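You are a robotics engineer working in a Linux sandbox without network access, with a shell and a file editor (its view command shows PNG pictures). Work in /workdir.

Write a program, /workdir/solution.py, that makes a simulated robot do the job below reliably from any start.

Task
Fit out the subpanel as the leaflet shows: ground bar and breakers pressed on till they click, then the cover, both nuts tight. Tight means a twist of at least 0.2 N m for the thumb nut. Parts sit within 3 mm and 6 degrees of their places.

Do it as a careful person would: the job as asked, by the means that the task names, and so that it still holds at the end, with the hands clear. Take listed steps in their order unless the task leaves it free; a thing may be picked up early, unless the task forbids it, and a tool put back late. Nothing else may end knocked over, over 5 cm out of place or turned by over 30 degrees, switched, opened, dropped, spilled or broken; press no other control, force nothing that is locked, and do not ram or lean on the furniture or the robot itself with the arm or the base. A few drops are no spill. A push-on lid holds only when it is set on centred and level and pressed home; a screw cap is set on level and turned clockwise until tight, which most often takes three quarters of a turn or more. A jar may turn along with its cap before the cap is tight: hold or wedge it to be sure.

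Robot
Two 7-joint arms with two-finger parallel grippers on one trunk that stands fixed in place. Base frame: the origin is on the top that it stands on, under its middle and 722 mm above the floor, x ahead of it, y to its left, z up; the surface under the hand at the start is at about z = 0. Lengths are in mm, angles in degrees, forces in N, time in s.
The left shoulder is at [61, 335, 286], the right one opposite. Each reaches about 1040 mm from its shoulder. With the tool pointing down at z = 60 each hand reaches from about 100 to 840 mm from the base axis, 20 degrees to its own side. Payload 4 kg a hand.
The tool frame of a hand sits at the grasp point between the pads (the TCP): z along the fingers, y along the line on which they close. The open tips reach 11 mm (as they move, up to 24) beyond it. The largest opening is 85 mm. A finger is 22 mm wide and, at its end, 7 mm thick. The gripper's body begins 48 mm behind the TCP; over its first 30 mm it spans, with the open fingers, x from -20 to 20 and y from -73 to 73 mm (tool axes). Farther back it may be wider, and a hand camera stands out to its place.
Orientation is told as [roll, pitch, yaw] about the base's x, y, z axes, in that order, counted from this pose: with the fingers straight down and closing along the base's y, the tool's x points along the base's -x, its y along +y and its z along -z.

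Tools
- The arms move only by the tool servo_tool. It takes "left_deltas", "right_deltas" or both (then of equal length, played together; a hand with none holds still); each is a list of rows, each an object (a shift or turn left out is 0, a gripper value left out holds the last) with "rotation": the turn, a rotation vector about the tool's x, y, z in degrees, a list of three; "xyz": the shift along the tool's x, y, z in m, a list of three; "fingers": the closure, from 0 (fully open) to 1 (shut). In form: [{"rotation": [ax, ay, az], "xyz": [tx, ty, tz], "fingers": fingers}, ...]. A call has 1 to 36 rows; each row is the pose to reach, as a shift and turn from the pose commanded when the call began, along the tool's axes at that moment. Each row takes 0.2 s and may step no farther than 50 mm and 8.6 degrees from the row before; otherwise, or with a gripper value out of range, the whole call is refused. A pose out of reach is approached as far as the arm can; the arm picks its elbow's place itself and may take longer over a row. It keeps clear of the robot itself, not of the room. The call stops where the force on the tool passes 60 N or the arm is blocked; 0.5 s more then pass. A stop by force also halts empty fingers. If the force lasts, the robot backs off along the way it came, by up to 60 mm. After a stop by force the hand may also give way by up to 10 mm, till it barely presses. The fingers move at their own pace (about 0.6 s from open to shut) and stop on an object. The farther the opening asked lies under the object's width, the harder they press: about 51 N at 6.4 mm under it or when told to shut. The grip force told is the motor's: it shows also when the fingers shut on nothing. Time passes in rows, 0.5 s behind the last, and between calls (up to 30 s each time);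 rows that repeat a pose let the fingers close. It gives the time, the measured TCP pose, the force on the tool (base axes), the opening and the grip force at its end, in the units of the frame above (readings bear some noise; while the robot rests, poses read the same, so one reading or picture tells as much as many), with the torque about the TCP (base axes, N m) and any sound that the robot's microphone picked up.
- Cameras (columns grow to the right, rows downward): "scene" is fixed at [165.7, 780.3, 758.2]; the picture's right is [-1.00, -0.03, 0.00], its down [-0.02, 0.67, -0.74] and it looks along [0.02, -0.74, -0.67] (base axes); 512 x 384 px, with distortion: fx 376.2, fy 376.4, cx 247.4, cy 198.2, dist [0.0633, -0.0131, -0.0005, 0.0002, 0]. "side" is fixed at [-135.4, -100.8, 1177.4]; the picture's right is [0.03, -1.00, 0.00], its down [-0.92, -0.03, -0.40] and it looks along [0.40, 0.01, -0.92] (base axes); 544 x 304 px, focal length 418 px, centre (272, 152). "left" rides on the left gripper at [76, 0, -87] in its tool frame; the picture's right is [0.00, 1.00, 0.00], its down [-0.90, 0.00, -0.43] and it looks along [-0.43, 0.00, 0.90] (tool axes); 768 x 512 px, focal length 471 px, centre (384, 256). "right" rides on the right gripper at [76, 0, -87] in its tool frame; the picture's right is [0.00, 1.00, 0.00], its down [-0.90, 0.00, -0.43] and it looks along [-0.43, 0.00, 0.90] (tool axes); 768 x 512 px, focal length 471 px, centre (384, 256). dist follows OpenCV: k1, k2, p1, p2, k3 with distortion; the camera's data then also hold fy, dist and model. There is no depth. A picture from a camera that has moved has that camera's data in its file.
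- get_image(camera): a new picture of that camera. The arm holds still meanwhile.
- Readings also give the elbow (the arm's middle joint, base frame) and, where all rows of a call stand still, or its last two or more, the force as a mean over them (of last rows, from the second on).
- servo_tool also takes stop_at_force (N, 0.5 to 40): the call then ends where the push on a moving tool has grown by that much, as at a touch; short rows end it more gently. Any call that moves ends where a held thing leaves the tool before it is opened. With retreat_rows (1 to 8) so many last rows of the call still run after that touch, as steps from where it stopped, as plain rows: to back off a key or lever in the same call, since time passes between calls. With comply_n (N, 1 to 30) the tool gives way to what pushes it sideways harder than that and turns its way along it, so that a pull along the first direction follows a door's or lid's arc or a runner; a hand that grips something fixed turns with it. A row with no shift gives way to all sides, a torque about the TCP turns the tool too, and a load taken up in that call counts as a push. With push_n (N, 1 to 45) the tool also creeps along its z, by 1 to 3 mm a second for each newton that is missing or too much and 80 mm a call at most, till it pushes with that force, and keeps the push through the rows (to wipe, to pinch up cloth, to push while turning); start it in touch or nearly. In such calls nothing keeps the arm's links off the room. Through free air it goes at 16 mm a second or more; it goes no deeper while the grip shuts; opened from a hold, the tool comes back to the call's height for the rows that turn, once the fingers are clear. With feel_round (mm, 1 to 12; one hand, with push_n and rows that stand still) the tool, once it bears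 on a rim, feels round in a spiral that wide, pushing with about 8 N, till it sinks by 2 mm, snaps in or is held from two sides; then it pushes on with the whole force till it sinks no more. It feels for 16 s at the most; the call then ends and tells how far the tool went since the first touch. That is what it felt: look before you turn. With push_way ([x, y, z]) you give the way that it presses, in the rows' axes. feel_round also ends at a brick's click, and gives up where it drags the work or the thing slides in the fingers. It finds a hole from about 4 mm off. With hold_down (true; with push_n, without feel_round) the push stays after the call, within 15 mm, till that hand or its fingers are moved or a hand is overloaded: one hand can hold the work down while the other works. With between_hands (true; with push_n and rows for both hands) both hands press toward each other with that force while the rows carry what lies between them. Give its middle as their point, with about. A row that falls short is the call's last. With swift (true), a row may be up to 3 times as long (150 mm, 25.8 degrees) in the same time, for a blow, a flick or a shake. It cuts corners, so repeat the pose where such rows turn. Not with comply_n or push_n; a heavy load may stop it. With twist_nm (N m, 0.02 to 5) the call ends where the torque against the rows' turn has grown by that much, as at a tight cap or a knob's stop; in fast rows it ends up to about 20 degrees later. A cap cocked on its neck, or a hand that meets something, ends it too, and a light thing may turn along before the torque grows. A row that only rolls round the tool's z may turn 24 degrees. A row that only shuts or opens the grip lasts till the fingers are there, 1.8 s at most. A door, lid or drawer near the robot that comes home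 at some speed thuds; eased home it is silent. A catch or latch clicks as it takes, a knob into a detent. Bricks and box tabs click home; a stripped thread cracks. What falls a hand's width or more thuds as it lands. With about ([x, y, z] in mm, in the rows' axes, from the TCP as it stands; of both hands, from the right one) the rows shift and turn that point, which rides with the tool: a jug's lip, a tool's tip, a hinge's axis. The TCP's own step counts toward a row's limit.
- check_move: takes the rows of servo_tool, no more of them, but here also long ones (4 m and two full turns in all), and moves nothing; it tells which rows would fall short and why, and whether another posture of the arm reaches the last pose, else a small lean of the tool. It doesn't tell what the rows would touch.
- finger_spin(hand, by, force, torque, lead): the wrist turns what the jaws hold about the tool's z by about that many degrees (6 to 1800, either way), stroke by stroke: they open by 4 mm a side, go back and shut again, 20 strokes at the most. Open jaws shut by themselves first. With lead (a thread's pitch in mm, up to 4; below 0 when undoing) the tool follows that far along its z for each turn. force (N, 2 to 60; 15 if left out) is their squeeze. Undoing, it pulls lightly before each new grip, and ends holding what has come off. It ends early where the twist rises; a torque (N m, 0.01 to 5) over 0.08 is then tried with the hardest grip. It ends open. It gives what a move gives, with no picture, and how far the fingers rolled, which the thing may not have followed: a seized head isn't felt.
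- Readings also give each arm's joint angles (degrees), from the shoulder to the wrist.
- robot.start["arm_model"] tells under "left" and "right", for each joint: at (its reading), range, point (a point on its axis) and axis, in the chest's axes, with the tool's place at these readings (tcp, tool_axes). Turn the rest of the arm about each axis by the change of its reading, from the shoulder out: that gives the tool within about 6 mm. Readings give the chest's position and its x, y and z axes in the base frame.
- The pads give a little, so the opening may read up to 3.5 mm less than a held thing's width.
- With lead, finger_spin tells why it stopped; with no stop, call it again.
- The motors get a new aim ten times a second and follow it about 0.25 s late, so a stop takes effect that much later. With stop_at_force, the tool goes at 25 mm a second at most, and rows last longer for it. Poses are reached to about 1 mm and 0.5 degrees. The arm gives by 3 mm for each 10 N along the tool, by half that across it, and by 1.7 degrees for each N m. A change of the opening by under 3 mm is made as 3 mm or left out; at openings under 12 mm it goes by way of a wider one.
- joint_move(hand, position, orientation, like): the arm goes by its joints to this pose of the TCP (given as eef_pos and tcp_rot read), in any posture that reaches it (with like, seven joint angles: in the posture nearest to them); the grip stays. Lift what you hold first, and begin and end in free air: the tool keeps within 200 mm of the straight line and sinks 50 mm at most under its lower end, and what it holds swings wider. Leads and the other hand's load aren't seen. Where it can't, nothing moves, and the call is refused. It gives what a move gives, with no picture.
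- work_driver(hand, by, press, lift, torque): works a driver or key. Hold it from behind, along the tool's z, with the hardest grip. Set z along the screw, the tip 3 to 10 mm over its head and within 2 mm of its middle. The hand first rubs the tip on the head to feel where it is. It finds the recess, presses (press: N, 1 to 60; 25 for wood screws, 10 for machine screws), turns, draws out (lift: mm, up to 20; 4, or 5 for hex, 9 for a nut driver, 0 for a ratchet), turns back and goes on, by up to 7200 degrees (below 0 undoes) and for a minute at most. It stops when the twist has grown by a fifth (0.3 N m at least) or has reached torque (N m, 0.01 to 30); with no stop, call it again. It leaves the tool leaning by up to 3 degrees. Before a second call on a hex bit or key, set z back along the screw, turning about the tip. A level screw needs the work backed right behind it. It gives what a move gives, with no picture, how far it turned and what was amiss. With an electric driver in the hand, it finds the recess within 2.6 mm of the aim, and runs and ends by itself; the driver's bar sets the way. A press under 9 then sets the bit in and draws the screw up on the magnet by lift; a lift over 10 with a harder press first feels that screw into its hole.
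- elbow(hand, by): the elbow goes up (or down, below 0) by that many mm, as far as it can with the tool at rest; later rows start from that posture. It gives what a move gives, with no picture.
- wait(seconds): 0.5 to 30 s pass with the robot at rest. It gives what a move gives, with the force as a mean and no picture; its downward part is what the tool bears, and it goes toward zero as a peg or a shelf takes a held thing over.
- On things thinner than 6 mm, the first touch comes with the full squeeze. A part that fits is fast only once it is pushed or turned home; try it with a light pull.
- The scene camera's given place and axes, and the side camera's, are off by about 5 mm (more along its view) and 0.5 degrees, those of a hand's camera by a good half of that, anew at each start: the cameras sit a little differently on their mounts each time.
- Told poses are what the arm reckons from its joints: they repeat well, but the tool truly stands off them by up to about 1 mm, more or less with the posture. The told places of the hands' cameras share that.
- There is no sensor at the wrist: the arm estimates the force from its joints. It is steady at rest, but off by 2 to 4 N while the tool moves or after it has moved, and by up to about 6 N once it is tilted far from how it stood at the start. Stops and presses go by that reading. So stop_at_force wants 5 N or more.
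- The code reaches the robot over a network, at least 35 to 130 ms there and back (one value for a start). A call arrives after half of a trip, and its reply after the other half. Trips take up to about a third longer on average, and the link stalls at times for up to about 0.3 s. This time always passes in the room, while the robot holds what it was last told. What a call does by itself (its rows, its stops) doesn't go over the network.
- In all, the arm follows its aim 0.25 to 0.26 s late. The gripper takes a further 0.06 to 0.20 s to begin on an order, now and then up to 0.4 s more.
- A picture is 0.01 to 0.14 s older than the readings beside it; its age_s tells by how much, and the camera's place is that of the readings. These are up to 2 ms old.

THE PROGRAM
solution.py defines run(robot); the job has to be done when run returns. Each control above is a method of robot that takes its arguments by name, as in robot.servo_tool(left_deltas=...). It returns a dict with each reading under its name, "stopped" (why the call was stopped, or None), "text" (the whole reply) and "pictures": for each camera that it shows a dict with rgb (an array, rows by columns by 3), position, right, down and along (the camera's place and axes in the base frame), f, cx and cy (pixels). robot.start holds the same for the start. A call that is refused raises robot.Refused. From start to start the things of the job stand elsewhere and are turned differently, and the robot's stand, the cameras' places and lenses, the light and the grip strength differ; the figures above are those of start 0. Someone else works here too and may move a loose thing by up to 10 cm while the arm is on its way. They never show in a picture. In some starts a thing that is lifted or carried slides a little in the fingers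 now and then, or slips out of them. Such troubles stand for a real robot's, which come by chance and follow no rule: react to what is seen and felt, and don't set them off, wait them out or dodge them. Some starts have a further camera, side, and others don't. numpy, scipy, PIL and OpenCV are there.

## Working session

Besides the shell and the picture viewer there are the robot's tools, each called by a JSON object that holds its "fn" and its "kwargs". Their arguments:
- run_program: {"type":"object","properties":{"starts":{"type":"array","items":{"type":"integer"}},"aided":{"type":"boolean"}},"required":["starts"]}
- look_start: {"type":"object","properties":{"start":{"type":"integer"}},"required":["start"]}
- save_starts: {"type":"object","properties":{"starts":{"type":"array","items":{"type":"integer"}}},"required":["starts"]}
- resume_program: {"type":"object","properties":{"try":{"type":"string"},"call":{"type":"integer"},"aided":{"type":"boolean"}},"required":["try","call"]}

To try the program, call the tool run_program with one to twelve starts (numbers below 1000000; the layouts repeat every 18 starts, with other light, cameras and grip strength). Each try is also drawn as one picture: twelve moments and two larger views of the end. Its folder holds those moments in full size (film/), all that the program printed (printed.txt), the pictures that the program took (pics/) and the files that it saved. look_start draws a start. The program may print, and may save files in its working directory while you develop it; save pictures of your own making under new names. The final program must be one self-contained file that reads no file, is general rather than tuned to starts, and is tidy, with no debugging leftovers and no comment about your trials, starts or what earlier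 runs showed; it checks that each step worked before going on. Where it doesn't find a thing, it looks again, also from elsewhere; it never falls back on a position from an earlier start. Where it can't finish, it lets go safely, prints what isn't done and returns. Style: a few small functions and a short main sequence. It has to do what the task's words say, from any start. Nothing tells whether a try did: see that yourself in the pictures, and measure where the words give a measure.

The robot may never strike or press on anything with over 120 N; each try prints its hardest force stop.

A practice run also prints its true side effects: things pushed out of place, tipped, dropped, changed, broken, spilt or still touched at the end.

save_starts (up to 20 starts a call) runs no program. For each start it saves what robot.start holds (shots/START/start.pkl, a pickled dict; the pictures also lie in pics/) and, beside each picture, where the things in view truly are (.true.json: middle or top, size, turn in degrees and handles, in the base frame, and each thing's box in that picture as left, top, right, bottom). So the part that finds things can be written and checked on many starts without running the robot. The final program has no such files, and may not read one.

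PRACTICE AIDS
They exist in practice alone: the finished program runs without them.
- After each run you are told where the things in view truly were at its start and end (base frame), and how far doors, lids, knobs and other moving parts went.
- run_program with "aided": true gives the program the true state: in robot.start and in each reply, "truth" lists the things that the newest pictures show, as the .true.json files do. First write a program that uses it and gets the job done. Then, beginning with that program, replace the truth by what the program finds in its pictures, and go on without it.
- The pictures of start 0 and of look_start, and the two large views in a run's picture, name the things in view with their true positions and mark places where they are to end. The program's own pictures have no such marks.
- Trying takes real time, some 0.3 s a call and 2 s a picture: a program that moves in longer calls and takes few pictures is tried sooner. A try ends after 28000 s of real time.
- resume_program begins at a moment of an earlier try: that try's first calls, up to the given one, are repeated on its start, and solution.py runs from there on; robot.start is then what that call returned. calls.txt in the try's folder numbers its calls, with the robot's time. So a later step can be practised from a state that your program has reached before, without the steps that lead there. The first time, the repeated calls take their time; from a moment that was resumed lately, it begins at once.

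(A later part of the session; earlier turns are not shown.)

```bash
cd /workdir && ls && wc -l src/* && cat build.sh mk.sh
```

```text
askew.txt
build.sh
cal1.py
cal2.py
cal3.py
data.py
dims1.py
dims2.py
dims3.py
dims4.py
dims5.py
dims6.py
e.py
ed.py
eng.py
k0.tmp
kin0.py
lg.sh
lib.py
meas.py
mk.sh
mock.py
mock0.py
mont.py
par1.pkl
pics
rp.py
runs
shots
solution.py
src
src_v1
src_v2
start0
sv
t1.py
t10.py
t11.py
t12.py
t13.py
t14.py
t15.py
t16.py
t17.py
t18.py
t19.py
t2.py
t20.py
t21.py
t3.py
t4.py
t5.py
t6.py
t7.py
t8.py
t9.py
tri.py
truth.py
v
xall.py
xall2.py
xall3.py
xl3.py
xl4.py
xlib.py
xlib2.py
  159 src/a_geometry.py
   65 src/b_parts.py
  185 src/c_arm.py
  301 src/d_vision.py
  170 src/e_kinds.py
  134 src/f_hand.py
  237 src/g_bench.py
  130 src/h_plan.py
  245 src/i_job.py
   37 src/x_survey.py
    8 src/y_modes.py
   73 src/z_dev.py
 1744 total
cd /workdir; cat src/[a-i]_*.py > lib.py; if [ "$1" = final ]; then cp lib.py solution.py; else cat lib.py src/z_dev.py $@ > solution.py; fi
cat src/[a-i]_*.py > lib.py
```

```bash
cd /workdir && cat src/a_geometry.py src/b_parts.py src/c_arm.py
```

```text
"""Fits out the subpanel: ground bar, breakers, cover and thumb nuts, in the leaflet's order.

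The hand cameras find the parts by matching their shapes. A part that lies the wrong way up or
out of the fitting hand's reach is first set down anew. Lengths are in mm, angles in degrees.
"""
import re
from collections import Counter
from contextlib import suppress
from copy import copy
from functools import cache
from itertools import combinations, islice, product

import cv2
import numpy as np
from scipy.optimize import least_squares
from scipy.spatial.transform import Rotation

X, Y, Z = np.eye(3)
inv = np.linalg.inv


class Setback(Exception):
    """A step did not work; the text says why."""


class Refusal(Setback):
    """The robot would not make a move."""


class Impasse(Setback):
    """There is no move to make."""


# ---------------------------------------------------------------- geometry

def norm(v):
    return np.linalg.norm(v, axis=-1)


def unit(v):
    return v / norm(v)[..., None]


def turn(axis, degrees):
    """Rotation matrices about a unit axis, for one angle or an array of them."""
    angle = np.radians(np.asarray(degrees, float))[..., None, None]
    x, y, z = axis
    cross = np.array([[0, -z, y], [z, 0, -x], [-y, x, 0]], float)
    return np.eye(3) + np.sin(angle) * cross + (1 - np.cos(angle)) * (cross @ cross)


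def frame(rotation, position=(0, 0, 0)):
    matrix = np.eye(4)
    matrix[:3, :3], matrix[:3, 3] = rotation, position
    return matrix


def pose(x=0, y=0, z=0, yaw=0, pitch=0, roll=0):
    return frame(turn(Z, yaw) @ turn(Y, pitch) @ turn(X, roll), (x, y, z))


def squared(axes):
    """The rotation matrix nearest to these columns."""
    u, _, vt = np.linalg.svd(np.array(axes, float))
    return u @ vt


def screw(step):
    """The frame of a shift and a rotation vector, given as six numbers."""
    return frame(Rotation.from_rotvec(step[3:], degrees=True).as_matrix(), step[:3])


def step_between(start, end):
    """The shift and rotation vector that lead from one frame to another, in the first's axes."""
    move = inv(start) @ end
    return np.r_[move[:3, 3], Rotation.from_matrix(move[:3, :3]).as_rotvec(degrees=True)]


def at(place, points):
    return np.asarray(points, float) @ place[:3, :3].T + place[:3, 3]


def prism(polygon, heights, colour, place=np.eye(4)):
    """A convex solid: its lower and upper ring of corners, and its colour."""
    rings = [[(x, y, z) for x, y in polygon] for z in heights]
    return at(place, rings), colour


def block(x, y, z, colour='grey', place=np.eye(4)):
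    """A cuboid; each extent is a pair of limits or a half width."""
    (x0, x1), (y0, y1), z = (sorted(e) if np.ndim(e) else (-e, e) for e in (x, y, z))
    return prism([(x0, y0), (x1, y0), (x1, y1), (x0, y1)], z, colour, place)


def peg(x, y, radius, z, colour='grey', place=np.eye(4), sides=8):
    angles = np.arange(sides) * 2 * np.pi / sides
    return prism(np.c_[x + radius * np.cos(angles), y + radius * np.sin(angles)], z, colour, place)


def rod(start, end, radius):
    along = unit(np.subtract(end, start, dtype=float))
    across = unit(np.cross(along, np.eye(3)[np.abs(along).argmin()]))
    place = frame(np.c_[across, np.cross(along, across), along], start)
    return peg(0, 0, radius, (0, norm(np.subtract(end, start))), place=place)


def placed(solids, place):
    return [(at(place, rings), colour) for rings, colour in solids]


class Body:
    """A union of convex solids that tells distances and where rays meet it."""

    def __init__(self, solids):
        self.solids = solids
        normals, offsets = [], []
        for (low, high), _ in solids:
            up = unit(high[0] - low[0])
            faces = np.vstack([unit(np.cross(np.roll(low, -1, 0) - low, up)), up, -up])
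            normals.append(faces)
            offsets.append((faces * np.vstack([low, high[0], low[0]])).sum(1))
        self.first = np.cumsum([0] + [len(faces) for faces in normals[:-1]])
        self.normals, self.offsets = np.vstack(normals), np.concatenate(offsets)

    def distance(self, points):
        """A lower bound of each point's distance; below zero inside."""
        outside = self.normals @ points.reshape(-1, 3).T - self.offsets[:, None]
        nearest = np.min([part.max(0) for part in np.split(outside, self.first[1:])], 0)
        return nearest.reshape(points.shape[:-1])

    def cast(self, origin, rays):
        """For each ray the depth at which it meets the body (or inf), and the solid it meets."""
        slope = rays @ self.normals.T + 1e-9
        depth = (self.offsets - self.normals @ origin) / slope
        enter = np.maximum.reduceat(np.where(slope < 0, depth, -np.inf), self.first, 1)
        leave = np.minimum.reduceat(np.where(slope > 0, depth, np.inf), self.first, 1)
        enter = np.where((enter < leave) & (enter > 0), enter, np.inf)
        return enter.min(1), enter.argmin(1)


def edge_points(rings):
    """Points spread along a solid's edges, and the edges' directions there."""
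    low, high = rings
    starts, ends = np.vstack([low, high, low]), np.vstack([np.roll(low, -1, 0), np.roll(high, -1, 0), high])
    lengths = norm(ends - starts)
    counts = np.where(lengths > 1.2, np.ceil(lengths / (1 + lengths ** .5 / 2.5)), 0).astype(int)
    points = [np.linspace(start, end, count + 2)[1:-1] for start, end, count in zip(starts, ends, counts)]
    return np.vstack(points), np.repeat(unit(ends - starts), counts, 0)


def skin_points(solids, spacing):
    """Points on the faces of cuboids, their corners included."""
    points = []
    for (low, high), _ in solids:
        edges = np.array([low[1], low[3], high[0]]) - low[0]
        grid = np.array(list(product(*(np.linspace(0, 1, int(n / spacing) + 2) for n in norm(edges)))))
        points.append(low[0] + grid[(grid % 1 == 0).any(1)] @ edges)
    return np.vstack(points)


# ---------------------------------------------------------------- the things of the job

PITCH = 25.4
SLOT_COLOURS = {0: 'green', 2: 'red', 3: 'red', 5: 'red', 4: 'blue', 6: 'blue', 7: 'blue'}
STUD_X = 129.2


def breaker(colour):
    half, toggle = (24.9, 19.5) if colour == 'green' else (12.2, 6.7)
    return [block(half, 36, (0, 48), 'dark'), block(half, 21, (48, 62), 'dark'),
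            block(toggle, (-11.5, -.5), (62, 74), colour),
            block(half - 1.3, (4.9, 19.3), (62, 62.2), colour)]


def slot_span(slot):
    return (slot - 4) * PITCH, (slot - (2 if SLOT_COLOURS[slot] == 'green' else 3)) * PITCH


def cover():
    plate = [block(145, y, (0, 2)) for y in ((-3.5, 85), (-85, -48.8))]
    plate += [block((side * 102.5, side * 145), 85, (0, 2)) for side in (-1, 1)]
    squares = [block(np.add(slot_span(slot), (1, -1)), (27.4, 45.5), (2, 2.06), colour)
               for slot, colour in SLOT_COLOURS.items()]
    holes = [peg(side * STUD_X, 0, 4, (2, 2.03), 'hole') for side in (-1, 1)]
    return plate + squares + holes + [block(102, (25.6, 78), (2, 2.03), 'paper'),
                                      block(29.6, (6, 17.6), (2, 23.6), 'dark')]


def box():
    solids = [block(142.5, 82.5, (0, 2.5)), block(107.8, (-68.3, 16.3), (2.5, 15), 'black')]
    solids += [block(107.8, y, (15, 24.2), 'black') for y in ((-68.8, -64), (11.9, 16.7))]
    for side, (z, colour) in product((-1, 1), (((0, 65.6), 'grey'), ((65.6, 65.7), 'rim'))):
        solids += [block(145, (side * 82.5, side * 85), z, colour),
                   block((side * 142.5, side * 145), 85, z, colour)]
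    for side in (-1, 1):
        solids += [block((side * 119.3, side * 142.5), 14, (64, 66), 'rim'),
                   peg(side * STUD_X, 0, 3, (66, 82), 'rim')]
    return solids


def box_hull():
    """What the fingers have to keep off; the walls are thickened outward."""
    solids = [block(145, 85, (0, 2.5)), block(108, (-69, 17), (0, 24)), block(92, (-17, -3), (0, 29.5))]
    for side in (-1, 1):
        solids += [block(154, (side * 82.5, side * 94), (0, 66)), block((side * 142.5, side * 154), 94, (0, 66)),
                   block((side * 119, side * 145), 14, (0, 66)), block(3, 3, (66, 82), place=pose(side * STUD_X))]
    return solids


def bar():
    solids = [block(60.4, 8, (0, 12), 'green'), block(60.4, 6, (12, 32), 'steel')]
    for x in np.linspace(-50.3, 50.3, 8):
        solids += [block(*arms, (32.6, 32.8), 'hole', pose(x)) for arms in ((2.4, .42), (.42, 2.4))]
        solids.append(peg(x, 19.9, 2.3, (-6.05, 6.05), 'hole', pose(roll=90)))
    return solids


def nut():
    return [peg(0, 0, 13.35, (6, 18), 'dark', sides=16), peg(0, 0, 8.4, (0, 6), 'brass', sides=12),
            peg(0, 0, 3.4, (18, 18.03), 'hole', sides=12), peg(0, 0, 2.9, (-.03, 0), 'hole')]


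LEAFLET_BOARD = pose(y=-96, z=6, roll=60)
LEAFLET = [block(225, (-12, 305), (-110, 6), 'paper', LEAFLET_BOARD)]

# ---------------------------------------------------------------- the robot's body

FULL_OPEN = 85
DOWN = pose(pitch=180)                      # the tool at roll, pitch and yaw 0
CAMERA = frame(np.c_[Y, (-.9027, 0, -.4303), (-.4303, 0, .9027)], (76, 0, -87))
REST_POSTURE = np.array([0, -25, 0, 75, 0, 110, 0.])
JOINT_MARGINS = np.array([8, 5, 8, 2, 8, 4, 8])
LEAST_BENDS = np.array([-180, -180, -180, 20, -180, 12, -180])      # elbow and wrist never stretch
MAST = [peg(0, 0, 54, (0, 80)), block((-108, 78), 34, (70, 128)),
        rod((0, 0, 100), (-260, 0, 1200), 26)]
PALM = [block(20, 73, (-93, -48)), block(38, 38, (-170, -78)), block((-56, -32), 16, (-122, -80)),
        block((62, 102), 15, (-116, -81)), block((30, 84), 46, (-162, -116))]


def tip_reach(width):
    """How far the fingertips reach beyond the TCP at this opening."""
    return np.sqrt(57.5 ** 2 - (width / 2 - 5.7) ** 2) - 33


def fingers(width):
    tip = tip_reach(width)
    pieces = [(11, 7, 38, 0), (11, 14, 38, 8), (14, 24, 44, 36), (16, 32, tip + 50, 43)]
    return [block(half, (side * width / 2, side * (width / 2 + thick)), (tip - back, tip - front))
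            for half, thick, back, front in pieces for side in (-1, 1)]


def zyz_angles(rotation, flip):
    first = np.arctan2(rotation[:, 1, 2] * flip, rotation[:, 0, 2] * flip)
    second = np.arccos(np.clip(rotation[:, 2, 2], -1, 1)) * flip
    third = np.arctan2(rotation[:, 2, 1] * flip, -rotation[:, 2, 0] * flip)
    return np.degrees(np.c_[first, second, third])


class Arm:
    """Kinematics of one arm, from the model that the robot tells."""

    def __init__(self, model, chest):
        points = np.array(model['point'] + [model['tcp']], float) + chest
        axes = unit(np.array(model['axis'], float))
        tool = squared(np.transpose(model['tool_axes']))
        for j, reading in enumerate(model['at']):
            undo = turn(axes[j], -reading)
            points[j + 1:] = (points[j + 1:] - points[j]) @ undo.T + points[j]
            axes[j + 1:] = axes[j + 1:] @ undo.T
            tool = undo @ tool
        self.points, self.axes, self.tool = points, axes, tool
        low, high = np.transpose(model['range'])
        self.low, self.high = np.maximum(low + JOINT_MARGINS, LEAST_BENDS), high - JOINT_MARGINS
        self.shoulder = np.r_[points[0, :2], points[1, 2]]
        self.foot = rod(self.shoulder * [1, 1, 0], self.shoulder, 56)
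        self.upper, self.fore, self.hand = np.diff(points[[1, 3, 5, 7], 2])

    def forward(self, angles):
        """Joint points with the TCP last, tool rotations and joint axes, for rows of angles."""
        rotation = np.tile(np.eye(3), (len(angles), 1, 1))
        points, axes = [np.tile(self.points[0], (len(angles), 1))], []
        for j in range(7):
            axes.append(rotation @ self.axes[j])
            rotation = rotation @ turn(self.axes[j], angles[:, j])
            points.append(points[-1] + rotation @ (self.points[j + 1] - self.points[j]))
        return np.stack(points, 1), rotation @ self.tool, np.stack(axes, 1)

    def tool_pose(self, angles):
        points, rotation, _ = self.forward(angles[None])
        return frame(rotation[0], points[0, 7])

    def follow(self, angles, target):
        """Moves rows of angles to the target by small steps; also tells which get there well."""
        for _ in range(5):
            points, rotation, axes = self.forward(angles)
            twist = target[:3, :3] @ rotation.swapaxes(1, 2)
            twist = (twist - twist.swapaxes(1, 2))[:, [2, 0, 1], [1, 2, 0]] / 2
            error = np.c_[target[:3, 3] - points[:, 7], 300 * twist]
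            rates = np.concatenate([np.cross(axes, points[:, 7:] - points[:, :7]), 300 * axes], 2)
            gain = np.linalg.solve(rates.swapaxes(1, 2) @ rates + 100 * np.eye(6), error[..., None])
            angles = angles + np.degrees(rates @ gain)[..., 0]
        return angles, (norm(error) < 1) & (self.leeway(angles) > 0)

    def leeway(self, angles):
        """Degrees left before a joint comes to the end of its useful range."""
        return np.minimum(angles - self.low, self.high - angles).min(1)

    def postures(self, target):
        """Joint angles that reach the target, with the elbow swung out by various amounts."""
        line = target[:3, 3] - self.hand * target[:3, 2] - self.shoulder
        span, line = norm(line), unit(line)
        bend = (span ** 2 - self.upper ** 2 - self.fore ** 2) / (2 * self.upper * self.fore)
        if not -.83 < bend < .95:
            return np.zeros((0, 7))
        bend = np.degrees(np.arccos(bend))
        ahead = (span ** 2 + self.upper ** 2 - self.fore ** 2) / (2 * span)
        up = turn(line, [.1, 20, -20, 45, -45]) @ unit(Z - line * line[2])
        z = unit(ahead * line + np.sqrt(self.upper ** 2 - ahead ** 2) * up)
        y = unit(np.cross(up, line))
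        shoulder = np.stack([np.cross(y, z), y, z], 2)
        wrist = (shoulder @ turn(Y, bend)).swapaxes(1, 2) @ target[:3, :3] @ self.tool.T
        angles = np.vstack([np.c_[zyz_angles(shoulder, f), [bend] * len(up), zyz_angles(wrist, g)]
                            for f, g in product((1, -1), repeat=2)])
        angles *= np.sign(self.axes[:, 1] + self.axes[:, 2])
        usable = (np.abs(angles[:, [0, 2]]) < [150, 110]).all(1) & (angles[:, 5] > 0)
        angles, good = self.follow(angles[usable], target)
        return angles[good]

    def links(self, angles):
        """The arm as solids, without its hand."""
        points = self.forward(angles[None])[0][0]
        foot, elbow, wrist, tcp = self.shoulder * [1, 1, 0], points[3], points[5], points[7]
        joints = [(foot, self.shoulder), (self.shoulder, elbow), (elbow, wrist)]
        return [rod(a, b + 50 * unit(b - a), 62) for a, b in joints] + [
            rod(wrist + 50 * unit(wrist - tcp), (wrist + tcp) / 2, 54)]


class Space:
    """Tells how freely an arm moves among obstacles, with its fingers and what they hold."""

    def __init__(self, arm, obstacles, width, load=()):
        self.arm, self.obstacles = arm, Body(obstacles + [arm.foot])
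        self.others = Body(obstacles)
        near, far = skin_points(fingers(width), 14), skin_points(PALM + list(load), 28)
        self.skin = np.vstack([near, far])
        self.padding = np.r_[[2.] * len(near), [8.] * len(far)]

    def hand_room(self, tools):
        """The hand's clearance at each of these tool poses."""
        skins = np.array([at(tool, self.skin) for tool in tools])
        return np.minimum(self.obstacles.distance(skins) - self.padding, skins[..., 2] - self.padding).min(1)

    def arm_room(self, angles):
        """The links' clearance, from the obstacles and from the hand, at each row of angles."""
        points, rotation, _ = self.arm.forward(angles)
        shoulder, elbow, wrist, tcp = (points[:, [j]] for j in (1, 3, 5, 7))
        share = np.linspace(0, 1, 9)[:, None]
        upper = shoulder + share[2:] * (elbow - shoulder)
        lower = np.concatenate([elbow + share * (wrist - elbow), wrist + share[:4] * (tcp - wrist)], 1)
        skin = tcp + self.skin[::7] @ rotation.swapaxes(1, 2)
        return np.min([self.others.distance(upper).min(1) - 65,
                       np.minimum(self.obstacles.distance(lower), lower[..., 2]).min(1) - 55,
                       norm(skin[:, None] - upper[:, :, None]).min((1, 2)) - 75], 0)

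    def room(self, angles):
        points, rotations, _ = self.arm.forward(angles)
        tools = [frame(rotation, tcp) for rotation, tcp in zip(rotations, points[:, 7])]
        return np.minimum(self.hand_room(tools), self.arm_room(angles))

    def passable(self, start, end):
        """Whether the joints can run straight from posture to posture, with less room only near the ends."""
        angles = np.linspace(start, end, int(np.abs(end - start).max() / 2.5) + 3)
        first, last = (room - 1 + np.abs(angles - stop).max(1)
                       for room, stop in zip(self.room(angles[[0, -1]]), (start, end)))
        needed = np.minimum(np.minimum(first, last), 25)
        return all((self.room(angles[rows]) >= needed[rows]).all()
                   for rows in (slice(len(angles) // 2 % 7, None, 7), slice(None)))

    def route(self, start, end, detour=0):
        """Stops that lead clear of everything from one posture to another, or None."""
        if not detour and self.passable(start, end):
            return [start, end]
        dice = np.random.default_rng(detour)
        trees = [[start]], [[end]]
        for attempt in range(400):
            grown, other, spread = trees[attempt % 2], trees[1 - attempt % 2], min(attempt / 120, 1)
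            path = grown[dice.integers(len(grown)) * (dice.random() < .7 * spread)]
            joints = np.where(dice.random(7) < spread, dice.random(7) < .5, [0, 1, 1, 1, 0, 0, 0])
            share = dice.uniform(.5, 1) * min(1, .08 + 2 * spread + .2 * detour)
            stop = path[-1] + (REST_POSTURE - path[-1]) * joints * share + dice.normal(0, 15 * spread, 7)
            stop = stop.clip(self.arm.low, self.arm.high)
            if self.room(stop[None])[0] > 25 and self.passable(path[-1], stop):
                grown.append(path + [stop])
                for rest in sorted(other, key=lambda rest: np.abs(rest[-1] - stop).max())[:2]:
                    if self.passable(stop, rest[-1]):
                        stops = (grown[-1] + rest[::-1])[::-1 if attempt % 2 else 1]
                        return stops if detour else self.tightened(stops)
        return None

    def tightened(self, stops):
        """The same way, each stop drawn toward the middle between its neighbours as far as there is room."""
        for i in [*range(1, len(stops) - 1)] * 2:
            for share in (1, .6, .3):
                stop = stops[i] + share * ((stops[i - 1] + stops[i + 1]) / 2 - stops[i])
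                if (self.room(stop[None])[0] > 25 and self.passable(stops[i - 1], stop)
                        and self.passable(stop, stops[i + 1])):
                    stops[i] = stop
                    break
        return stops
```

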